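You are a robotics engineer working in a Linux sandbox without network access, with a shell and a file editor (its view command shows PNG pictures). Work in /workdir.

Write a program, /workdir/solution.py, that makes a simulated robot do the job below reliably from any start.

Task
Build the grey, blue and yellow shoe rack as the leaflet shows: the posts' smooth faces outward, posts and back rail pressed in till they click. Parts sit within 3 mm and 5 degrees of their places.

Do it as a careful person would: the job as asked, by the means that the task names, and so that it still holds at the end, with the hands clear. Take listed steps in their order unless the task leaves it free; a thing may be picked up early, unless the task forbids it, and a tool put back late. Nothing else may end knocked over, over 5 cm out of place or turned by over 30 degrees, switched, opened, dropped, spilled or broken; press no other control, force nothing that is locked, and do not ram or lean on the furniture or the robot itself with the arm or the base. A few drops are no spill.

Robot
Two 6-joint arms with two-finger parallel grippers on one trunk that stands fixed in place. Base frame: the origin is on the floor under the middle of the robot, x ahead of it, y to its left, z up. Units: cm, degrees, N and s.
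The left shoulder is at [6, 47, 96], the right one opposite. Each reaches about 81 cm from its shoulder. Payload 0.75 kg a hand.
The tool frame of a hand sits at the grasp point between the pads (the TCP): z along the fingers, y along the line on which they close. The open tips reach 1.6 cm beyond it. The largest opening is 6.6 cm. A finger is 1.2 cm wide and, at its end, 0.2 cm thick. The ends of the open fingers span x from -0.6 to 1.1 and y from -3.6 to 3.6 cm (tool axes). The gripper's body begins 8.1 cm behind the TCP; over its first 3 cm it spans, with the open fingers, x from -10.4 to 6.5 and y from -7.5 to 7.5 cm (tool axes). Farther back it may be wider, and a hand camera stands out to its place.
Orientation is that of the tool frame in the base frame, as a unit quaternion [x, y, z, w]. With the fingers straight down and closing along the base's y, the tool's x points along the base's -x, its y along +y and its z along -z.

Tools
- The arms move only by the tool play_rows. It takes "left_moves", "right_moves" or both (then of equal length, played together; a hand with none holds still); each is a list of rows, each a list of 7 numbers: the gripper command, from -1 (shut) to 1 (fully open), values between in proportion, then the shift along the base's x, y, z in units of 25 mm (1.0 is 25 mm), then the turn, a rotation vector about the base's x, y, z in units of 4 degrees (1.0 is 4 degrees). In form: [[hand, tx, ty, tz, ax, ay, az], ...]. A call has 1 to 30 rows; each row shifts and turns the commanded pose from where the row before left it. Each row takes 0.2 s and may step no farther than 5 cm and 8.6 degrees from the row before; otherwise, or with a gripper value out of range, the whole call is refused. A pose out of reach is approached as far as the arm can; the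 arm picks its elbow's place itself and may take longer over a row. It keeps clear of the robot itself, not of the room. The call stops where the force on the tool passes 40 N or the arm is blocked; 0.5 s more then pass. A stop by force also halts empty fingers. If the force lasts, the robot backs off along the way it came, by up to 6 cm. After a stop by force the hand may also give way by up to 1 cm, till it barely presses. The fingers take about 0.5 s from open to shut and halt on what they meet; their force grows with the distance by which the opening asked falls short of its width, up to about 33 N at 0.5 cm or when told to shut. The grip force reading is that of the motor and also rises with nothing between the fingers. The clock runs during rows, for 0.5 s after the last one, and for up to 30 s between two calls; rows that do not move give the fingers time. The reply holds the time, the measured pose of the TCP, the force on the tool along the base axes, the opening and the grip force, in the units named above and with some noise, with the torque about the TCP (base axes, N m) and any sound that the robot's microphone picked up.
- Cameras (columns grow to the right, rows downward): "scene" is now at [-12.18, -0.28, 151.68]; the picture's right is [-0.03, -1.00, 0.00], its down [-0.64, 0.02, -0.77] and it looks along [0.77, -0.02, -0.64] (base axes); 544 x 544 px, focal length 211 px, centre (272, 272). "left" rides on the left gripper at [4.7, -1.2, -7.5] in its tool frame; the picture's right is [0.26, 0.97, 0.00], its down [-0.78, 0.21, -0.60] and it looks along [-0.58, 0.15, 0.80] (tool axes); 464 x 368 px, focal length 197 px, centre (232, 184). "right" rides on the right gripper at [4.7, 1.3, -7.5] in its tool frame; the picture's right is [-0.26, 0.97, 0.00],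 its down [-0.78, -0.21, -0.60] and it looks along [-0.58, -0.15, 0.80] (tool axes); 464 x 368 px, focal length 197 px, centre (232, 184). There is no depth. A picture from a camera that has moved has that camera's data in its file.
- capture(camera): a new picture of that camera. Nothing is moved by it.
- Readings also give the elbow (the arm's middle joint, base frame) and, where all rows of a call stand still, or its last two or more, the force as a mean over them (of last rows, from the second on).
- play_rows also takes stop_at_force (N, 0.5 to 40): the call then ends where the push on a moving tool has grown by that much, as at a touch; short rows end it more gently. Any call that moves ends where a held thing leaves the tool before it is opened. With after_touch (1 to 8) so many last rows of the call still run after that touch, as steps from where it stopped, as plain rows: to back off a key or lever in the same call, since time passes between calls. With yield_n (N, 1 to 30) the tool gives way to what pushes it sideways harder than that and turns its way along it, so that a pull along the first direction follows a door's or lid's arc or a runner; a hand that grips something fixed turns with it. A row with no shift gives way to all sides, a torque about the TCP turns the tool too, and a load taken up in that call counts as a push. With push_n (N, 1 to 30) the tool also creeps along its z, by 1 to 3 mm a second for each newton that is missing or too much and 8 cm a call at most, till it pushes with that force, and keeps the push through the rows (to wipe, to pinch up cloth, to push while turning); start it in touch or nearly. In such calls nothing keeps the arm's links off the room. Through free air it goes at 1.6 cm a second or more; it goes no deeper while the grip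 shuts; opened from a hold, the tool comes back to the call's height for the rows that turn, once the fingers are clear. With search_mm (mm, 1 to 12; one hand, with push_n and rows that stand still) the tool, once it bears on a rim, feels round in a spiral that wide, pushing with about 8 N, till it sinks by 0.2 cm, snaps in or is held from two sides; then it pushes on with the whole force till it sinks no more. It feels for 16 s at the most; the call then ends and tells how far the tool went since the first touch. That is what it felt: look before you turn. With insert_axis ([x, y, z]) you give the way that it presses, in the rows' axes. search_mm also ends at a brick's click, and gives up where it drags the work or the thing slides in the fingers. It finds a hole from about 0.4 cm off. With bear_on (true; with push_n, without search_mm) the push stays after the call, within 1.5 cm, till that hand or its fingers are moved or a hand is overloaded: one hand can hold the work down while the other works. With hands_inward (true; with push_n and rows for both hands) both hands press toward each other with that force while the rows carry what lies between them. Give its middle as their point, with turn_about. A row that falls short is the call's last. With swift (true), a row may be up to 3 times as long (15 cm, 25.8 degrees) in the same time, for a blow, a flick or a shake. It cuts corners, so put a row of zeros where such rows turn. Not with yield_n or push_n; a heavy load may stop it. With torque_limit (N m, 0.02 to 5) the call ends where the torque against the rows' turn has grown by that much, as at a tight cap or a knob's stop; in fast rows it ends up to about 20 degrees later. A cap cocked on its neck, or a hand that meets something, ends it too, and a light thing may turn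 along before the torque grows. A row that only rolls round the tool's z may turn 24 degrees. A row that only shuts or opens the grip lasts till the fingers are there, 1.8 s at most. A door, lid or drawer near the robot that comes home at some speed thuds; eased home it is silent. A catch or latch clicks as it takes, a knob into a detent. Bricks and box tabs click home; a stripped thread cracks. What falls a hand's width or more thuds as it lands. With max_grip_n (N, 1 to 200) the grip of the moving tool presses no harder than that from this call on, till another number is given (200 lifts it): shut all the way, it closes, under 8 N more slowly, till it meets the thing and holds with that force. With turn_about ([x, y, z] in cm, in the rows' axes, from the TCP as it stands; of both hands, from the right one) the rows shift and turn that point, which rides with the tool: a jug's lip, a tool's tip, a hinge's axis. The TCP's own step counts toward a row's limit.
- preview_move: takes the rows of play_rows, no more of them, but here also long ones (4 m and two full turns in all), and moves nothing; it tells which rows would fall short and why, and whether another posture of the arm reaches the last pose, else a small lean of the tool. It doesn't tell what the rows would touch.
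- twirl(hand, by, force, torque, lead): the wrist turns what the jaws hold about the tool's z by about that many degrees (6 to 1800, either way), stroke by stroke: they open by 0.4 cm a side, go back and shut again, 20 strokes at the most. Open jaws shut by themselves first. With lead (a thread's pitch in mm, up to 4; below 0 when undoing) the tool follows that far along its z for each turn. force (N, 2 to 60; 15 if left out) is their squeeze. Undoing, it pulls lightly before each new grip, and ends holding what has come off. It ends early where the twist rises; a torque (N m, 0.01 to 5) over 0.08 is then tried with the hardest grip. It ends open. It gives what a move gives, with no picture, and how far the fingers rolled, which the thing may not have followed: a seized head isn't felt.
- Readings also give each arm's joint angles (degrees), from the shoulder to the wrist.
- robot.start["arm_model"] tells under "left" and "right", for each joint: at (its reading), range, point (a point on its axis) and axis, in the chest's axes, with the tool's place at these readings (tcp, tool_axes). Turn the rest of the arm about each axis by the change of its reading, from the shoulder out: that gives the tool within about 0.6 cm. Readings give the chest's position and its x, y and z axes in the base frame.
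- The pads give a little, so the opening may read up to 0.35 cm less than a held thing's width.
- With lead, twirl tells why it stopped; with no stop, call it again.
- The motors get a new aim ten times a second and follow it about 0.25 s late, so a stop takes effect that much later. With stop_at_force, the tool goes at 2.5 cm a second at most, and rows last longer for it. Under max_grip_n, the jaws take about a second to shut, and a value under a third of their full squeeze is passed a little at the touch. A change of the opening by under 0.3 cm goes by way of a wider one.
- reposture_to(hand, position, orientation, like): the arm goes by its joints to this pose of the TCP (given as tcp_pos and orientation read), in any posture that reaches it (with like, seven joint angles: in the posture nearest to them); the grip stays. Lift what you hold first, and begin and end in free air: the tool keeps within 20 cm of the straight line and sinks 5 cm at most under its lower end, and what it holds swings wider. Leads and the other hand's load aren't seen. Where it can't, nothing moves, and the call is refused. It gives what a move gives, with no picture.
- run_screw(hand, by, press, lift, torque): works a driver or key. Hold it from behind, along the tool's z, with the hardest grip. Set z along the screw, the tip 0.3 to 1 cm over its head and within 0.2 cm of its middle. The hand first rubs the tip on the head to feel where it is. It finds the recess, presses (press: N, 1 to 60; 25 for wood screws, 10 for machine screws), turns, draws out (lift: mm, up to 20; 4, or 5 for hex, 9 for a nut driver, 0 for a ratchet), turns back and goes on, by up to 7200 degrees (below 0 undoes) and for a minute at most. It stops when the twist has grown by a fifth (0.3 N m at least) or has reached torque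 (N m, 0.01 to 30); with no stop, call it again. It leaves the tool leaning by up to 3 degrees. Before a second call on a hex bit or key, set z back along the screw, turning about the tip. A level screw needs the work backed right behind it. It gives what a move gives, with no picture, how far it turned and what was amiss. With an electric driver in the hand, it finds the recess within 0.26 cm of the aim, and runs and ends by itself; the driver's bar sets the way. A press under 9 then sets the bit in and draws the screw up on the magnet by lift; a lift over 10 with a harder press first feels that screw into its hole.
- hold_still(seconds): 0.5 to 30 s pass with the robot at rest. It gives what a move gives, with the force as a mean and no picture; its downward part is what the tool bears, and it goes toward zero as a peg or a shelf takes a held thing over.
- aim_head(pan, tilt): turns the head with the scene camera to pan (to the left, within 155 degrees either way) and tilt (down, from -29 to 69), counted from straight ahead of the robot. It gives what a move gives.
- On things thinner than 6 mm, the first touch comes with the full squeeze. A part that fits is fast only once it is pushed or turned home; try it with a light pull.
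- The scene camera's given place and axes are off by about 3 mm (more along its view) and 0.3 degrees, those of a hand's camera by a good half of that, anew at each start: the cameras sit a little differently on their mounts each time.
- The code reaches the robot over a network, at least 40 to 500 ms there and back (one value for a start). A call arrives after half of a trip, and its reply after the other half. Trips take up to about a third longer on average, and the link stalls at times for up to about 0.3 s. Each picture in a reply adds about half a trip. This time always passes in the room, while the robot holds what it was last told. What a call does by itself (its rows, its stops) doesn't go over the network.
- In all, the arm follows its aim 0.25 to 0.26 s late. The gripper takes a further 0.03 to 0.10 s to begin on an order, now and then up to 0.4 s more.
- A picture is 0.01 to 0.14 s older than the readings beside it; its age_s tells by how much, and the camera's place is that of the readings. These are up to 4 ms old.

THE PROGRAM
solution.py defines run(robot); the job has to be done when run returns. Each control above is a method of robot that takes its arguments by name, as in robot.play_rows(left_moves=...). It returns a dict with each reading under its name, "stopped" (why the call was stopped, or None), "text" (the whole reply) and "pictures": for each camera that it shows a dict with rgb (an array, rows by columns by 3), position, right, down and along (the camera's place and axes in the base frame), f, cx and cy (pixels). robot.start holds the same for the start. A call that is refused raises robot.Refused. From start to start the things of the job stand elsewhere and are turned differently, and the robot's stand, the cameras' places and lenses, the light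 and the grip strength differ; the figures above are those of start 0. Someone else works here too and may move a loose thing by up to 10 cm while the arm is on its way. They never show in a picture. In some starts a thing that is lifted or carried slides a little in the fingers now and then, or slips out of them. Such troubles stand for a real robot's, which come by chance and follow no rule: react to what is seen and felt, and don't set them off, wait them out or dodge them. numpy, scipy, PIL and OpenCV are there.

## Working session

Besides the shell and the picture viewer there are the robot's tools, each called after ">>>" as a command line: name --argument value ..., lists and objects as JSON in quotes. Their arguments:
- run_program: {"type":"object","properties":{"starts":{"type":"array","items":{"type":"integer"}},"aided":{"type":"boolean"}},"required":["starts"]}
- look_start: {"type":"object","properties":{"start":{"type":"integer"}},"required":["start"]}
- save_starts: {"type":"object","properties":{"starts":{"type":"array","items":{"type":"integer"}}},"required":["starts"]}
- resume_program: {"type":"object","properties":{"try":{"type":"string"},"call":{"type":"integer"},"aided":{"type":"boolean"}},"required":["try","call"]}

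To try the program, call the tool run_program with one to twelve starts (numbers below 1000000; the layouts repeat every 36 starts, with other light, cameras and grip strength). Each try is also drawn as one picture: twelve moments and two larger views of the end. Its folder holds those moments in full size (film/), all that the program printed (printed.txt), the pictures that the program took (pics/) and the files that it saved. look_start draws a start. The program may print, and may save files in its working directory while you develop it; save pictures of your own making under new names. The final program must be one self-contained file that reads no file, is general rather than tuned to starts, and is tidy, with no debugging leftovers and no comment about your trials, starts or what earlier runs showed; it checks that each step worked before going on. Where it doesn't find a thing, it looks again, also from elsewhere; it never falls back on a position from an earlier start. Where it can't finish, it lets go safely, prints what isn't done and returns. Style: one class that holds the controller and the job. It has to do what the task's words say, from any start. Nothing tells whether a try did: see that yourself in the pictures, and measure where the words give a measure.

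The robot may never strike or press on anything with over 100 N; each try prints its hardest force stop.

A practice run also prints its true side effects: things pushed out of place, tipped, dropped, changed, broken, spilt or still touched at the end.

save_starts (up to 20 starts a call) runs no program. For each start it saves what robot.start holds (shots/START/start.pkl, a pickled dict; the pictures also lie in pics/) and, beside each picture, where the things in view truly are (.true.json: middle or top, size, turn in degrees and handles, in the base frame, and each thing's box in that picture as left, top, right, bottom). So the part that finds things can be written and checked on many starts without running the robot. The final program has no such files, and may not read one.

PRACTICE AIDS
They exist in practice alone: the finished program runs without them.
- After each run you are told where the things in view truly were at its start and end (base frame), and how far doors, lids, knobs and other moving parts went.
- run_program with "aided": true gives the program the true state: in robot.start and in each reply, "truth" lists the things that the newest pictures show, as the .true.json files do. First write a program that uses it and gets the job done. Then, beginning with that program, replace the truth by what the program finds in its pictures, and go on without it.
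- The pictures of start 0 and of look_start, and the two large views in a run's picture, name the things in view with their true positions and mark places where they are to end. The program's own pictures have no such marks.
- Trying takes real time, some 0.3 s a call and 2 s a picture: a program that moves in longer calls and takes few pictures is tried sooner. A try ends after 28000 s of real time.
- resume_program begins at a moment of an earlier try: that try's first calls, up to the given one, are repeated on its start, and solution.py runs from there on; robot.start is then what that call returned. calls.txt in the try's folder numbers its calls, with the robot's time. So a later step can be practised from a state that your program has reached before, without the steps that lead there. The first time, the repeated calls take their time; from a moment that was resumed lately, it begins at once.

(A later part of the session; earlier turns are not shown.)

```bash
cd /workdir && cat src/f_plan.py src/g_hands.py
```

```text
    # ------------------------------------------------------------ choosing grips and places

    def tool_costs(self, hand, thing, poses, tools, widths, give=0.0):
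        """What each tool pose against a part costs if that rests at the first pose and is held at the others; inf where
        it won't do. The margins are less by give."""
        tools = np.array(poses) @ tools[:, None]
        q = joints_for(hand, np.concatenate([tools, *[backed(tools[:, :1], back) for back in (1.2, 2.6, BACK)]], 1))
        loose, cost = slack(q).min(1) + 4 * give, np.full(len(tools), np.inf)
        solid = self.obstacles([thing.name, *SIDES])
        for width in np.unique(widths[loose > 1]):
            some = np.flatnonzero((loose > 1) & (widths == width))
            spheres = closing_spheres(hand, width)
            # The fingertips may come close to things; the rest of the hand needs more room.
            depth = -spheres[:, 2]
            spheres = spheres + np.outer(0.25 * ramp(depth, -1, 1) + (0.55 + give / 2) * ramp(depth, 2, 8) - give,
                                         (0, 0, 0, 1))
            room = room_for(hand, q[some].reshape(-1, 6), spheres, solid, 1.5).reshape(len(some), -1).min(1)
            cost[some] = np.where(room > 0.05,
                                  0.8 * (1 - ramp(room, 0, 1.2)) + 1.2 * (1 - ramp(loose[some], 1, 14)), np.inf)
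        return cost

    def pick_costs(self, hand, thing, daring, T):
        """For each grip, what it costs to take a part that rests at T with it, and the best tool pose for that."""
        grips, picks = grips_of(thing.kind), picks_of(thing.kind, daring > 0)
        # The fingertips may touch what the part lies on.
        poses = [frame(0.4 * EZ) @ T, frame(3 * EZ) @ T]
        each = picks.cost + self.tool_costs(hand, thing, poses, picks.T, picks.width, 0.35 * max(daring - 1, 0))
        cost, tools = np.full(len(grips.width), np.inf), grips.T.copy()
        for k in np.argsort(-each):
            cost[picks.grip[k]], tools[picks.grip[k]] = each[k], picks.T[k]
        return grips.hold + cost + thing.blame, tools

    def can_pick(self, thing, daring, T):
        return any(np.isfinite(self.pick_costs(hand, thing, daring, T)[0]).any() for hand in SIDES)

    def meeting(self, thing, tools, widths):
        """A pose in the air at which both hands can hold a part, by the given tool poses against it."""
        count, board = 1500, self.board.T[:3, 3]
        ways = {hand: tool[:3, 2] for hand, tool in tools.items()}
        across = unit(apply(tools['left'], -HAND * EZ) - apply(tools['right'], -HAND * EZ))
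        onward = unit(np.cross(across, np.cross(ways['right'] + ways['left'] + 1e-3, across)))
        turns = spin(1, self.rng.uniform(-180, 180, count) * (1 if ways['left'] @ ways['right'] < -0.6 else 0.35) + 40)
        turns = Rotation.from_rotvec(self.rng.normal(size=(count, 3)) * 18, degrees=True).as_matrix() @ turns
        places = self.rng.uniform((board[0] - 10, -12, 86), (board[0] + 12, 12, 124), (count, 3))
        poses = frame(places, turns @ np.array([onward, across, np.cross(onward, across)])) @ frame(-thing.middle)
        q = {hand: joints_for(hand, np.stack([poses @ tool, backed(poses @ tool, BACK)], 1))
             for hand, tool in tools.items()}
        loose = np.minimum(slack(q['left']), slack(q['right'])).min(1)
        score = np.minimum(loose, 22) - 0.25 * places[:, 2] - 0.3 * np.abs(places[:, 0] - board[0])
        if thing.kind == 'shelf':
            score -= 25 * (1 - np.abs(poses[:, 2, 2]))
        best = np.flatnonzero(loose > 6)
        best = best[np.argsort(-score[best])[:200]]
        solid, part = self.obstacles([thing.name, *SIDES]), beads(thing.solid, 1.2)
        for some in (best[:30], best[30:]):
            if len(some):
                room = [room_for(hand, q[hand][some, k], hand_spheres(hand, opening_for(widths[hand])), solid)
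                        for hand in SIDES for k in (0, 1)]
                clear = np.min([*room, clearance(apply(poses[some], part[:, :3]), part[:, 3], solid)], 0) > 3
                if clear.any():
                    return poses[some[clear.argmax()]]
        return None

    def chain_of_grips(self, thing, goals, daring):
        """The cheapest chain of grips, from hand to hand, that brings a part to one of the goals (each a list of poses)."""
        grips, hands = grips_of(thing.kind), list(SIDES)
        n, press = len(grips.width), grips.press + thing.blame
        cost = np.zeros((2 * n + 2, 2 * n + 2))
        source, sink, tools = 2 * n, 2 * n + 1, np.concatenate([grips.T, grips.T])
        passing = lambda room: np.where(room > 0.6, 3 + grips.hold + 1.5 * (1 - ramp(room, 0.6, 2)), 0)
        cost[:n, n:source] = cost[n:source, :n] = passing(grips.apart)
        first = tools.copy()
        for k, hand in enumerate(hands):
            own, others = slice(k * n, k * n + n), slice(n - k * n, 2 * n - k * n)
            if self.arms[hand].held is thing:
                held = k * n + thing.grip
                tools[held] = first[held] = inv(thing.T)
                cost[source, held], cost[held,
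                                         others] = 1, passing(room_beside(grips, tools[held], grips.width[thing.grip]))
            elif not self.holder(thing):
                cost[source, own], first[own] = self.pick_costs(hand, thing, daring, self.pose(thing))
            placing = [press + self.tool_costs(hand, thing, goal, tools[own], grips.width) for goal in goals]
            cost[own, sink] = 1 + (np.min(placing, 0) if goals else 0)
            if self.arms[hand].held is thing and goals:
                cost[held, sink] = 1 + press[thing.grip] + self.goal_costs(thing, goals).min()
        cost[~np.isfinite(cost)] = 0
        cost[source] += cost[source] > 0
        meetings = {}
        for _ in range(40):
            lengths, before = dijkstra(cost, indices=source, return_predecessors=True)
            if not np.isfinite(lengths[sink]):
                break
            chain = [before[sink]]
            while before[chain[0]] != source:
                chain.insert(0, before[chain[0]])
            for a, b in zip(chain, chain[1:]):
                if (a, b) not in meetings:
                    meetings[a, b] = self.meeting(thing, {hands[k // n]: tools[k] for k in (a, b)},
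                                                  {hands[k // n]: grips.width[k % n] for k in (a, b)})
                if meetings[a, b] is None:
                    cost[a, b] = cost[b, a] = 0
                    break
            else:
                poses = [self.pose(thing)] + [meetings[pair] for pair in zip(chain, chain[1:])]
                steps = [Rec(hand=hands[k // n], grip=k % n, tool=(first if k == chain[0] else tools)[k], T=T)
                         for k, T in zip(chain, poses)]
                return Rec(cost=lengths[sink] + 3 * daring, steps=steps)
        return None

    def plan_grips(self, thing, goals, most=3):
        """A chain of grips, with as little daring in the pick as will do; None if there is none."""
        for daring in range(1 if self.holder(thing) else most + 1):
            plan = self.chain_of_grips(thing, goals, daring)
            if plan:
                return plan
        return None

    def goal_costs(self, part, goals):
        """What each goal costs with the grip in which a part is held."""
        tool, width = inv(part.T)[None], grips_of(part.kind).width[[part.grip]]
        return np.concatenate([self.tool_costs(self.holder(part), part, goal, tool, width, 0.4) for goal in goals])

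    def viewpoint(self, hand, points, skip, near, avoid=None, keep_off=(), steep=0.55):
        """A clear tool pose from which the hand's camera sees the points well."""
        count, arm, at = 5000, self.arms[hand], points.mean(0)
        if not arm.held:
            self.shape_hand(hand, 6.6)
        way = unit(self.rng.normal(size=(count, 3)) * (1, 1, 0.7) + unit(at - shoulder(hand)) * (1, 1, 0)
                   - 2 * steep ** 2 * EZ)
        down = unit(np.cross(way, np.cross(self.rng.normal(size=(count, 3)) - 0.7 * EZ, way)))
        R = np.stack([down, np.cross(way, down), way], -1) @ spin(1, self.rng.uniform(6, 30, count))
        distance = near + 28 * self.rng.uniform(size=count) ** 2.5
        eyes = at - way * distance[:, None]
        tools = frame(eyes - R @ self.eyes[hand].T[:3, 3], R)
        q = joints_for(hand, tools)
        score = -distance / near - norm(q - arm.q) / 400 - 6 * steep * np.maximum(np.abs(way[:, 2] + steep) - 0.15, 0)
        if avoid is not None:
            score -= 3 * (way @ avoid) ** 2
        best, eye = np.flatnonzero(slack(q) > 5), self.eyes[hand]
        uv = pixels(eye.lens, apply(inv(tools[best] @ eye.T), points))
        score[best] += 3 * np.mean(lookup(clear_of_fingers(eye.lens, eye.T, arm.width), uv) * inside(eye.lens, uv, 12),
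                                   -1)
        best = best[np.argsort(-score[best])]
        solid = joined([self.obstacles([hand, arm.held and arm.held.name]), *keep_off])
        screens, choice = joined(self.solids([hand, *skip]).values()), None
        for first in range(0, len(best), 60):
            if choice and choice[0] > score[best[first]] - 0.3:
                break
            some = best[first:first + 60]
            for k in some[room_for(hand, q[some], self.riders(hand), solid) > 2.8][:20]:
                merit = score[k] - 3 * shadowed(eyes[k], points, screens).mean()
                if choice is None or merit > choice[0]:
                    choice = merit, tools[k]
        if choice is None:
            raise Trouble(f'no viewpoint for the {hand} camera')
        return choice[1]

    # ------------------------------------------------------------ taking and passing

    def landmarks(self, view, but):
        """The few resting things that show best."""
        ranked = []
        for thing in self.things.values():
            if thing.known and thing not in but and not self.holder(thing) and thing.kind != 'board':
                points = apply(self.pose(thing), thing.shape.V[::max(len(thing.shape.V) // 25, 1)])
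                size = {'shelf': 4, 'rail': 1.5}.get(thing.kind, 1) / norm(self.centre(thing) - view.T[:3, 3])
                ranked.append((size * in_sight(view, points, [thing.name]).mean(), thing))
        return [thing for merit, thing in sorted(ranked, key=lambda pair: -pair[0])[:3] if merit > 0.005]

    def take_bearings(self, view, marks):
        """Fix the camera's pose by landmarks. If none is where it was, they may have slid, or the board with them."""
        sights = self.sight(view, marks) if marks else []
        if sum(s.count for s in sights) > 60 and all(s.support < 0.5 or s.count < 30 for s in sights):
            self.log('bearings', *[s.body.name for s in sights])
            self.unsettle(self.board, 3)
            for mark in marks:
                self.unsettle(mark, 0.7)
            sights = self.sight(view, [*marks, self.board])
        for s in sights:
            s.body.suspect |= bool(s.count > 60 and s.support < 0.3)

    def look(self, camera, *things):
        """Take a picture and find things in it, one after the other. Gives a list of sights for each: its own and,
        for a part of the rack, those of other parts that were fitted with it."""
        view, rack = self.snap(camera), self.rack()
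        apart = [*things, *(rack if set(things) & set(rack) else [])]
        self.take_bearings(view, self.landmarks(view, apart))
        mates = self.landmarks(view, [*things, *self.loose_parts()])
        return [self.sight(view, [thing, *(mates if thing in rack else [])]) for thing in things]

    def confirm(self, camera, *things):
        """Look at things. Of one that isn't as expected allow that it has moved; if that doesn't help, it is lost."""
        for amount in (2.5, 5, 0):
            odd = [sights[0].body for sights in self.look(camera, *things) if sum(s.count for s in sights) >= 30
                   and sum(s.count * (s.support - 0.55 + 0.12 * sights[0].body.misses + 0.05 * (len(sights) > 1))
                           for s in sights) < 0]
            if not odd:
                return
            if amount:
                self.unsettle(odd[0], amount)
        thing = odd[0]
        thing.misses += 1
        if self.holder(thing):
            thing.known = False
            raise Trouble(f'the {thing.name} has shifted in the fingers')
        self.lose(self.base if thing.fitted else thing, 'has been moved')

    def watch(self, hand, things, points, keep_off=()):
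        """Look at things from a new side, with a hand that sees the points and keeps off some solids."""
        before = unit(points.mean(0) - self.pose(self.eyes[hand])[:3, 3])
        for avoid in (before, None, None):
            try:
                self.travel(hand, self.viewpoint(hand, points, [thing.name for thing in things], 17, avoid, keep_off))
                break
            except Trouble:
                if not all(thing.known for thing in things):
                    raise
        self.confirm(hand, *things)

    def unsettle(self, thing, amount):
        """Allow that a thing has slid and swung: in the fingers, with the rack on the board, or where it lies."""
        if self.holder(thing):
            T = thing.parent.T
            turn = np.linalg.solve(lever(self.pose(thing), thing.middle, T[:3, 3]), lever(T, np.zeros(3), T[:3, 3]))
            self.loosen(thing, amount ** 2 * turn @ spread((0.12, 0.05, 0.12), (1.5, 3.0, 2.0)) @ turn.T)
            if thing.kind == 'side post' and thing.width < 1.3:
                self.flatten(thing)
        elif thing in self.rack():
            self.loosen(self.base, amount ** 2 * spread((0.5, 0.5, 0), (0, 0, 1.5)))
        elif thing is self.board:
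            self.loosen(thing, amount ** 2 * spread((0.25, 0.25, 0), (0, 0, 0.3)))
        else:
            self.loosen(thing, amount ** 2 * spread((0.25, 0.25, 0.08), 2), np.eye(3))

    def flatten(self, post):
        """Tell the filter that a flat post has no twist between the pads; pictures show its twist poorly."""
        k = post.slot.stop - 1
        gain = self.cov[k] / (self.cov[k, k] + 0.25 ** 2)
        self.nudge(gain * np.degrees(np.arctan(post.T[1, 1] / post.T[1, 0])))
        self.cov -= np.outer(gain, self.cov[k])

    def park(self, hand):
        home = frame((26, -40 * SIDES[hand], 116), np.diag([-1.0, 1, -1]))
        if norm(gap(self.arms[hand].T, home)[0]) > 3:
            self.travel(hand, home)

    def shape_hand(self, hand, width):
        """Open or shut an empty hand; first take it away, if the fingers would meet something."""
        arm = self.arms[hand]
        if abs(3.3 * (arm.grip + 1) - width) > 0.05:
            spheres = np.vstack([hand_spheres(hand, round(w, 1)) for w in np.linspace(arm.width, width, 5)])
            if room_for(hand, arm.q[None], spheres[spheres[:, 2] > -8], self.obstacles([hand]))[0] < 0.2:
                self.park(hand)
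            self.set_grip(hand, width)

    def reach_for(self, thing, step):
        """Bring an open hand before its grip on a part and look. Tells whether the part is still as the step took it to be."""
        self.shape_hand(step.hand, opening_for(grips_of(thing.kind).width[step.grip]))
        before = self.pose(thing) @ step.tool
        try:
            self.travel(step.hand, backed(before, BACK))
        except Trouble:
            self.blame(thing, step.grip, 0.5)
            raise
        self.confirm(step.hand, thing)
        shift, turn = gap(before, self.pose(thing) @ step.tool)
        return norm(shift) < 1 and norm(turn) < 8

    def blame(self, thing, grip, weight):
        """Make a grip that has failed, either way up, less likely to be chosen again."""
        tools = grips_of(thing.kind).T
        thing.blame = thing.blame + 2.5 * weight * np.all(np.isclose(tools[:, :3, 2:], tools[grip, :3, 2:]), (1, 2))

    def take(self, thing, step):
        """Close the hand on a part that lies, stands or is held by the other hand."""
        hand, arm, giver, grips = step.hand, self.arms[step.hand], self.holder(thing), grips_of(thing.kind)
        aim, tool, width = self.pose(thing) @ step.tool, grips.T[step.grip], grips.width[step.grip]
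        self.settle(hand, backed(aim, BACK - 0.5), 0.2, 2)
        stopped = self.slide(hand, aim, stop_at_force=15)
        if not stopped:
            self.settle(hand, aim, tries=2 if gap(arm.T, aim)[0] @ aim[:3, 2] < 0.3 else 1)
        if gap(arm.T, aim)[0] @ aim[:3, 2] < 0.8:
            self.set_grip(hand, 0)
        if arm.grip > -1 or arm.width < 0.25 or abs(arm.width - width) > 0.75:
            self.let_go(hand, width)
            self.unsettle(thing, 3)
            self.unsettle(self.board, 2)
            self.blame(thing, step.grip, 1)
            raise Trouble(f'the {hand} hand has missed the {thing.name}')
        held = inv(arm.T) @ self.pose(thing)
        if not giver:
            self.unsettle(self.board, 0.3)
            for neighbour in self.loose_parts():
                if neighbour is not thing and self.overlap(thing, neighbour, [0], 0.6):
                    self.unsettle(neighbour, 3)
                    neighbour.suspect = True
        # The pads centre the part and lay it flat between them; along them it stays as it was.
        shift, turn = gap(np.eye(4), held @ tool)
        self.put(thing, arm, frame(shift * (1, 0, 1), rot(turn * (0, 1, 0))) @ inv(tool), np.zeros((6, 6)))
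        arm.held, thing.grip, thing.width = thing, step.grip, arm.width
        self.unsettle(thing, 1 + norm(turn * (1, 0, 1)) / 25)
        if giver:
            self.let_go(giver)

    def hold_at(self, part, T):
        """A held part has turned out to sit at T against the tool."""
        arm, grips = part.parent, grips_of(part.kind)
        self.put(part, arm, T, spread(0.3, 2))
        off = T @ grips.T
        askew = 3 * (1 - off[:, 2, 2]) + 9 * (1 - off[:, 1, 1])
        part.grip, part.face = np.argmin(norm(off[:, :3, 3]) + askew + np.abs(grips.width - arm.width)), 0.0

    def let_go(self, hand, width=0.0):
        """Open the hand and draw it back, as far as the arm can."""
        arm = self.arms[hand]
        arm.held = None
        if arm.grip == -1:
            self.set_grip(hand, opening_for(max(arm.width, width)))
        ways = [moved(backed(arm.T, back), rise * EZ) for back, rise in ((BACK, 0), (3, 0), (2, 0), (1, 1))]
        self.slide(hand, next((T for T in ways if slack(joints_for(hand, T)) > -2), ways[-1]))

    def lift(self, hand, height):
        T = moved(self.arms[hand].T, height * EZ)
        self.slide(hand, T, 1.0)
        self.settle(hand, T, 0.8, 2)

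    def overlap(self, thing, neighbour, rises, margin=0.0):
        """How much of a thing would come within a margin of another, if it were raised by these heights."""
        spheres = beads(carried(self.pose(thing), thing.solid))
        points = spheres[:, None, :3] + np.outer(rises, EZ)
        return np.sum(clearance(points, spheres[:, 3:], carried(self.pose(neighbour), neighbour.solid)) < margin)

    def lying_on(self, thing):
        """The loose parts that would be lifted along with a resting one."""
        rises = (1, 2, 3)
        return [part
                for part in self.loose_parts() if part is not thing and not self.holder(part) and not self.holder(thing)
                and self.overlap(thing, part, rises, -0.1) > 2 * self.overlap(part, thing, rises, -0.1) + 2]

    def fetch(self, thing, goals):
        """Get a part into the hand, and the grip, that can take it to one of the goals."""
        for part in self.lying_on(thing):
            if self.can_pick(part, 3, self.pose(part)):
                self.set_aside(part)
        for turn in range(9):
            plan, holder = self.plan_grips(thing, goals), self.holder(thing)
            if not plan and (holder or self.can_pick(thing, 3, self.pose(thing))):
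                raise Trouble(f'no grip takes the {thing.name} to its place')
            if not plan:
                self.coax(thing)
            elif not holder:
                step = plan.steps[0]
                self.park(other(step.hand))
                if self.reach_for(thing, step) or turn >= 3:
                    self.take(thing, step)
                    self.lift(step.hand, 6.5 if thing.kind == 'shelf' else 3.5)
                    self.look(step.hand, thing)
                else:
                    self.unsettle(thing, 2)
                    self.watch(step.hand, [thing], apply(self.pose(thing), thing.shape.V[::9]))
            elif len(plan.steps) > 1:
                step = plan.steps[1]
                self.park(step.hand)
                self.travel(holder, step.T @ inv(thing.T))
                self.reach_for(thing, step)
                self.take(thing, step)
            else:
                return holder
        raise Trouble(f'the {thing.name} does not come to sit right in the hand')
```

```bash
cd /workdir && cat src/h_fit.py src/i_survey.py
```

```text
    # ------------------------------------------------------------ fitting parts

    def watch_held(self, part, below, points, final):
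        """With the free hand look at a held part and the shelf below it; keep off its way to the final pose."""
        arm = part.parent
        self.watch(other(arm.name), [below, part], points, [whole_arm(arm.name, final @ inv(part.T), arm.width)])

    def push(self, hand, T, force, step):
        """Go toward a pose while pressing down. Tells whether a click was heard."""
        self.slide(hand, T, step, push_n=force, insert_axis=[0, 0, -1])
        return 'snap' in (self.reply.get('heard') or '')

    def draw_in(self, part, place, entry):
        """Draw a leaning part over the shelf till a peg drops in, then right it and press. Tells whether it clicked."""
        arm, way, hole = part.parent, place[:3, :3] @ entry.way, apply(place, entry.tip + PEG * EZ)
        tip = lambda: apply(self.pose(part), entry.tip)
        landing = min(tip()[2], hole[2] + 0.1)
        for _ in range(5):
            rest = (hole + 0.8 * way - tip()) * (1, 1, 0)
            if self.push(arm.name, moved(arm.T, rest * min(1, 0.5 / norm(rest))), 3, 0.1):
                return True
            self.log('  stroke', place[:3, :3].T @ (tip() - hole))
            if tip()[2] < landing - 0.3 or rest @ way < 0.35:
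                break
        if tip()[2] > landing - 0.15:
            return False
        # If it doesn't click where the hand has got to, the part has swung in the fingers, and the hand goes back over the holes.
        for force, back in ((3, 0), (4, 1)):
            pivot = np.r_[tip()[:2], hole[2]]
            if self.push(arm.name, moved(arm.T, 0.05 * way + back * (hole - pivot), gap(self.pose(part), place)[1],
                                         pivot), force, 0.35 - 0.2 * back):
                return True
            if self.push(arm.name, arm.T, 2 * force, 1):
                return True
            self.log('  upright', place[:3, :3].T @ (tip() - hole))
            if not hole[2] - PEG - 0.3 < tip()[2] < hole[2] - 0.5:
                break
        return False

    def check_reach(self, part, poses):
        """Make sure that the hand can still give a part the poses, as it now sits in the fingers."""
        if slack(joints_for(self.holder(part), np.array(poses) @ inv(part.T))).min() < -2.5:
            self.blame(part, part.grip, 1)
            raise Trouble(f'the {part.name} does not reach its place in this grip')

    def check_face(self, post):
        """A side post's outline is the same both ways round; make sure that its ribs aren't on the face to go outward."""
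        if post.face < -0.3:
            self.hold_at(post, post.T @ upright(-WALL, 0, 0, 180))
            raise Trouble(f'the {post.name} is the wrong way round')

    def press_in(self, part, below, site, entry):
        """Land a held part, leaning, just short of its holes and draw it in; try again till it clicks."""
        arm = part.parent
        hand, eye, bias = arm.name, other(arm.name), np.zeros(3)
        place = lambda: self.pose(below) @ site
        aim = lambda height: frame(-bias) @ place() @ leant(entry, height) @ inv(part.T)
        watch = lambda: self.watch_held(part, below, apply(place(), KINDS[part.kind].telling), place())
        self.park(eye)
        self.travel(hand, aim(2.0))
        self.unsettle(part, 0.7)
        watch()
        for attempt in range(6):
            self.check_reach(part, [place(), place() @ leant(entry, 0)])
            self.slide(hand, aim(0.9))
            if attempt % 3 == 0:
                watch()
            else:
                self.confirm(eye, below, part)
            self.check_face(part)
            self.settle(hand, aim(0.4), 0.15, 2, apply(part.T, entry.tip))
            self.slide(hand, aim(-0.15), 0.2)
            miss = (apply(self.pose(part), entry.tip) - apply(place() @ leant(entry, 0), entry.tip)) * (1, 1, 0)
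            self.log('landed', attempt, place()[:3, :3].T @ miss)
            bias = bias + 0.5 * miss
            if norm(miss) < 0.35:
                if self.draw_in(part, place(), entry):
                    return
                self.unsettle(below, 0.8)
                self.slide(hand, moved(arm.T, (place()[2, 3] + 0.9 - apply(self.pose(part), entry.tip)[2]) * EZ), 0.5)
                self.unsettle(part, 0.7)
                self.confirm(eye, below, part)
        self.blame(part, part.grip, 2)
        raise Trouble(f'the {part.name} does not go in')

    def goals_at(self, part, place):
        """The poses that a hand must be able to give a part, for each way of fitting it at a place."""
        if part.kind == 'shelf':
            return [[place, frame(3 * EZ) @ place]]
        return [[place, place @ leant(entry, 0.5)] for entry in KINDS[part.kind].entries]

    def placing_cost(self, part, place):
        """What the best grip for fitting a part at a place costs."""
        grips = grips_of(part.kind)
        return min((grips.press + self.tool_costs(hand, part, goal, grips.T, grips.width)).min()
                   for hand in SIDES for goal in self.goals_at(part, place))

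    def bring_in_reach(self, part, below, site):
        """Slide the rack a little, if no good grip could fit a part at a site where it stands."""
        if self.placing_cost(part, self.pose(below) @ site) < 5:
            return
        kept, now, costs = self.base.T, self.pose(self.base), {}
        spheres, around = beads(self.base.solid), joined(self.solids([*SIDES,
                                                                      *(thing.name for thing in self.rack())]).values())
        for x, y in product((-3, -1.5, 0, 1.5, 3), repeat=2):
            self.base.T = inv(self.board.T) @ moved(now, (x, y, 0))
            room = clearance(apply(self.pose(self.base), spheres[:, :3])[None] + 0.5 * EZ, spheres[:, 3], around)[0]
            if (x or y) and room > 0.1 and self.base.T[0, 3] > -5.5:
                costs[x, y, 0] = self.placing_cost(part, self.pose(below) @ site) + 0.2 * np.hypot(x, y)
        self.base.T = kept
        shifts = [np.array(shift) for shift in sorted(costs, key=costs.get) if costs[shift] < 6]
        if shifts:
            self.drag(self.base, apply(self.pose(below), [(0, 0, 0), (0, 4, 0), (4, 0, 0), (-4, 0, 0)]), shifts, 8)

    def clear_rack(self):
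        """With empty hands, look again at loose parts that may have been moved, and take off the rack any that lie on it."""
        for part in self.loose_parts():
            if not any(arm.held for arm in self.arms.values()):
                hand = min(SIDES, key=lambda hand: norm(shoulder(hand) - self.centre(part)))
                if part.suspect:
                    part.suspect = False
                    self.park(other(hand))
                    self.watch(hand, [part], apply(self.pose(part), part.shape.V[::9]))
                if self.overlap(part, self.top_shelf(), (-0.5, -1.5)) > 2:
                    self.set_aside(part)

    def mount(self, parts, sites, below):
        """Click one of some like parts in at one of the free sites of a shelf: whichever is in hand, or easiest."""
        self.clear_rack()
        parts = [part for part in parts if self.holder(part)] or [part for part in parts if not part.fitted]
        parts = [part for part in parts if not self.lying_on(part)] or parts
        sites = [site for site in sites if not any(thing.parent is below and norm(gap(thing.T, site)[0]) < 2
                                                   for thing in self.rack())]
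        for most in (0, 3):
            choices = [(self.plan_grips(part, self.goals_at(part, self.pose(below) @ site), most=most), part, site)
                       for part in parts for site in sites]
            choices = [choice for choice in choices if choice[0]]
            if choices:
                break
        _, part, site = min(choices, key=lambda choice: choice[0].cost, default=(None, parts[0], sites[0]))
        self.bring_in_reach(part, below, site)
        goals = self.goals_at(part, self.pose(below) @ site)
        hand = self.fetch(part, goals)
        self.press_in(part, below, site, KINDS[part.kind].entries[self.goal_costs(part, goals).argmin()])
        self.put(part, below, site, spread((0.05, 0.05, 0.02), (0.1, 0.1, 0.2 if part.kind == 'rail' else 1)))
        part.fitted = True
        self.let_go(hand)
        self.unsettle(below, 1)
        self.confirm(other(hand), below)

    def lay_shelf(self, shelf, below):
        """Rest a shelf on the posts' tabs and circle it about till it drops over them. Where it stays up, it goes first next time."""
        place = lambda x, y, z: self.pose(below) @ frame((x, y, POST + THICK + z))
        tabs = np.array([(11.4, 11.9, 0), (-11.4, 11.9, 0), (12.1, -5.5, 0), (-12.1, -5.5, 0)])
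        misfit = lambda: apply(inv(place(0, 0, 0)) @ self.pose(shelf), tabs) - tabs
        seated = lambda: np.all(np.abs(misfit()) < (0.5, 0.5, 0.45))
        self.clear_rack()
        self.bring_in_reach(shelf, below, frame((0, 0, POST + THICK)))
        hand = self.fetch(shelf, self.goals_at(shelf, place(0, 0, 0)))
        eye, lean = other(hand), np.zeros(3)
        aim = lambda x, y, z, share=1: place(x, y, z + 0.2 * share * norm(lean)) @ frame(rotation=rot(share * lean)) @ inv(shelf.T)
        watch = lambda: self.watch_held(shelf, below, apply(place(0, 0, -1), tabs), place(0, 0, 0))
        self.park(eye)
        self.travel(hand, aim(0, 0, 4))
        self.unsettle(shelf, 1)
        watch()
        for attempt in range(6):
            self.check_reach(shelf, [place(0, 0, 0), place(0, 0, 1.3)])
            self.settle(hand, aim(0, 0, 2.3), 0.15, 2, shelf.T[:3, 3])
            self.unsettle(shelf, 0.3)
            watch()
            self.settle(hand, aim(0, 0, 1.8), 0.15, 2, shelf.T[:3, 3])
            self.slide(hand, aim(0, 0, 1.2), 0.2)
            steps = np.linspace(0, np.pi, 28)[1:]
            for shares in ([np.ones(27), np.linspace(1, 0, 27)] if lean.any() else [np.zeros(27)]):
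                spiral = [aim(r * np.cos(6 * a), r * np.sin(6 * a), 0, share)
                          for a, r, share in zip(steps, 0.55 * np.sqrt(np.abs(np.sin(steps))), shares)]
                rise = self.arms[hand].T[2, 3] - aim(0, 0, 0, shares[0])[2, 3]
                self.follow(hand, joints_for(hand, frame(min(rise, 1.2) * EZ) @ spiral), push_n=2,
                            insert_axis=[0, 0, -1])
            self.unsettle(shelf, 0.6)
            self.unsettle(below, 0.4)
            self.confirm(eye, below, shelf)
            self.log('spiral', lean, misfit()[:, 2], (inv(place(0, 0, 0)) @ self.pose(shelf))[:2, 3])
            if seated():
                break
            high = tabs[misfit()[:, 2].argmax()] + (0, (0, -12, 12)[attempt % 3], 0)
            lean = 2.2 * np.cross(EZ, unit(high)) * (misfit()[:, 2].min() < 0.8)
            self.lift(hand, 2.6 - misfit()[:, 2].min())
        else:
            raise Trouble(f'the {shelf.name} does not drop over the tabs')
        self.attach(shelf, below)
        self.let_go(hand)
        self.loosen(shelf, spread(0.2, 0.7))
        self.unsettle(below, 0.5)
        self.look(eye, below, shelf)
        self.log('released', misfit()[:, 2], (inv(place(0, 0, 0)) @ self.pose(shelf))[:2, 3])
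        if not seated():
            raise Trouble(f'the {shelf.name} has not stayed in its place')
        self.put(shelf, below, frame((0, 0, POST + THICK)), spread((0.08, 0.08, 0.03), (0.1, 0.1, 0.3)))
        shelf.fitted = True

    # ------------------------------------------------------------ the first look round

    def fit(self, views, thing, T, cov):
        """Fit a thing to several pictures at once, near a pose. Gives the pose, and how well it explains them."""
        pivot = apply(T, thing.middle)
        sights = [Rec(view=view, body=thing, T=T, expected=T, pivot=pivot) for view in views]
        levers = [lever(frame(view.T[:3, 3]), np.zeros(3), pivot) for view in views]
        own = [H @ view.doubt @ H.T + spread(0.08, 0.15) for H, view in zip(levers, views)]
        cov = np.kron(np.ones((len(views), len(views))), cov) + block_diag(*own)
        search(sights, cov, self.rng)
        refine(sights, cov)
        counts = np.array([s.count for s in sights])
        total = max(counts.sum(), 20)
        return Rec(T=sights[counts.argmax()].T, support=counts @ [s.support for s in sights] / total, sights=sights,
                   painted=sum(s.painted for s in sights) / total, holes=sum(s.holes for s in sights))

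    def anchor(self, view):
        """Tie the newest picture to the board, so that it can be used later on."""
        self.cast_screens(view)
        view.on_board, view.doubt = inv(self.board.T) @ view.T, self.doubt(view.eye, self.board, view.T[:3, 3])
        return view

    def renew(self, views):
        """Bring earlier pictures in line with what is known now."""
        for view in views:
            view.T = self.board.T @ view.on_board
            view.screens.update(self.solids(SIDES))

    def learn_grey(self, view, T):
        """Take the camera's idea of grey from the top of the grey shelf at pose T."""
        points = apply(T, [(x, y, 0) for x in range(-7, 8) for y in range(-7, 8)])
        points = points[in_sight(view, points, ['grey shelf'])]
        if len(points) > 40:
            view.eye.grey = np.median(lookup(view.rgb, pixels(view, apply(inv(view.T), points))), 0).astype(np.float32)
            view.eye.taught = True
            paint(view, view.eye.grey)

    def find_board(self, view):
        """The board is found by the two shelves that stand at its ends."""
        blue, yellow = (biggest_patch(view, colour, TABLE + 14, (20, -80), (85, 80)) for colour in ('blue', 'yellow'))
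        yaw = np.degrees(np.arctan2(yellow[0] - blue[0], blue[1] - yellow[1]))
        middle = upright(*(blue + yellow)[:2] / 2, TABLE + 0.9, yaw) @ frame((4, 0, 0))
        self.put(self.board, None, middle, spread((2.5, 2.5, 0.05), (0.05, 0.05, 3)))
        standing = [self.board, self.things['blue shelf'], self.things['yellow shelf']]
        if min(s.support for s in self.sight(view, standing)) < 0.55:
            raise Trouble('the board is not to be seen')
        for thing in standing:
            thing.known = True

    def find_base(self, view):
        """Find the grey shelf, or the rack by its top shelf, on the board in a picture of the head."""
        shelf, centre, bare = self.top_shelf(), self.board.T[:2, 3], not self.base.fitted
        last, on_base = self.pose(shelf), inv(self.pose(self.base)) @ self.pose(shelf)
        middle = biggest_patch(self.anchor(view), shelf.colour, self.board.T[2, 3] + THICK + on_base[2, 3],
                               centre - (19, 22), centre + (19, 22))
        if bare:
            self.learn_grey(view, frame(middle))
        view.screens = {name: solid for name, solid in view.screens.items() if self.things.get(name) not in self.rack()}
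        poses = [upright(*middle, yaw)
                 for yaw in (range(0, 180, 15) if bare else yaw_of(last) + np.arange(-30, 31, 15))]
        cov = spread((1.5, 1.5, 0.03), (0.03, 0.03, 7))
        best = max((self.fit([view], shelf, T, cov) for T in poses + [last] * (not bare)), key=lambda fit: fit.support)
        self.log('base', '%.2f' % best.support)
        if best.support < (0.55 if bare else 0.45):
            raise Trouble(f'the {shelf.name} is not to be seen')
        self.rest(self.base, best.T @ inv(on_base), spread((0.4, 0.4, 0.05), (0.05, 0.05, 1.5)))
        if bare:
            self.orient_base([view])

    def orient_base(self, views):
        """Tell the grey shelf's back from its other sides by the holes."""
        self.renew(views)
        T, cov = self.pose(self.base), spread((0.3, 0.3, 0.05), (0.05, 0.05, 1))
        fits = [self.fit(views, self.base, T @ upright(0, 0, 0, yaw), cov) for yaw in (0, 90, 180, 270)]
        self.log('orient', *['%.2f/%.2f' % (fit.support, fit.holes[0] / max(fit.holes[1], 1)) for fit in fits])
        best = max(fits, key=lambda fit: fit.support + fit.holes[0] / max(fit.holes[1], 1))
        if best is not fits[0]:
            self.rest(self.base, best.T, cov)

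    def view_of(self, hand, spot, near=26.0, steep=0.8):
        """A hand's picture of the table round a spot, from a new side, with the camera's pose fixed by known things."""
        points = spot + np.array([(x, y, 0) for x in (-10, 0, 10) for y in (-10, 0, 10)]) * (near / 26) ** 2
        before = unit(spot - self.pose(self.eyes[hand])[:3, 3])
        self.travel(hand, self.viewpoint(hand, points, ['grey shelf', 'board'], near, 0.7 * before, steep=steep))
        view = self.snap(hand)
        if not view.eye.taught:
            self.learn_grey(view, self.pose(self.base))
        self.sight(view, self.landmarks(view, []) + [self.board])
        return self.anchor(view)

    def overview(self):
        """Move the arms out of the head's view and find the board and the grey shelf."""
        for hand, arm in self.arms.items():
            self.slide(hand, moved(arm.T, max(111 - arm.T[2, 3], 1) * EZ), 3)
        for hand in SIDES:
            self.park(hand)
        for pan, tilt in ((0, 50), (12, 42), (-12, 58)):
            self.take_in(self.robot.aim_head(pan=pan, tilt=tilt))
            try:
                view = self.snap('scene')
                self.find_board(view)
                self.find_base(view)
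                return view
            except Trouble as trouble:
                last = trouble
        raise last

    def survey(self):
        """Find every part: in its holder, or wherever it lies."""
        views = [self.overview()]
        self.unseen = TABLE + 17
        spots = {'left': ((-4, 4), (-4, 22), (-4, -10)), 'right': ((-4, -4), (-6, -26), (-6, -26), (18, -25), (0, -54))}
        for hand in SIDES:
            views += [self.view_of(hand, apply(self.board.T, (x, y, 2))) for x, y in spots[hand]]
            self.park(hand)
        self.orient_base(views)
        missing = lambda: [thing for thing in self.things.values() if not thing.known]
        for thing in missing() + missing():
            if not thing.known:
                self.renew(views)
                T = self.pose(thing)
                fit = self.fit(self.clearest(views, thing, T, 4), thing, T, spread(0.15, 1))
                thing.known = fit.support > 0.55
                self.log('holder', thing.name, '%.2f' % fit.support)
        for thing in sorted(missing(), key=lambda thing: thing.colour == 'grey'):
            self.find(thing, views)
        self.unseen = TABLE
        return views
```

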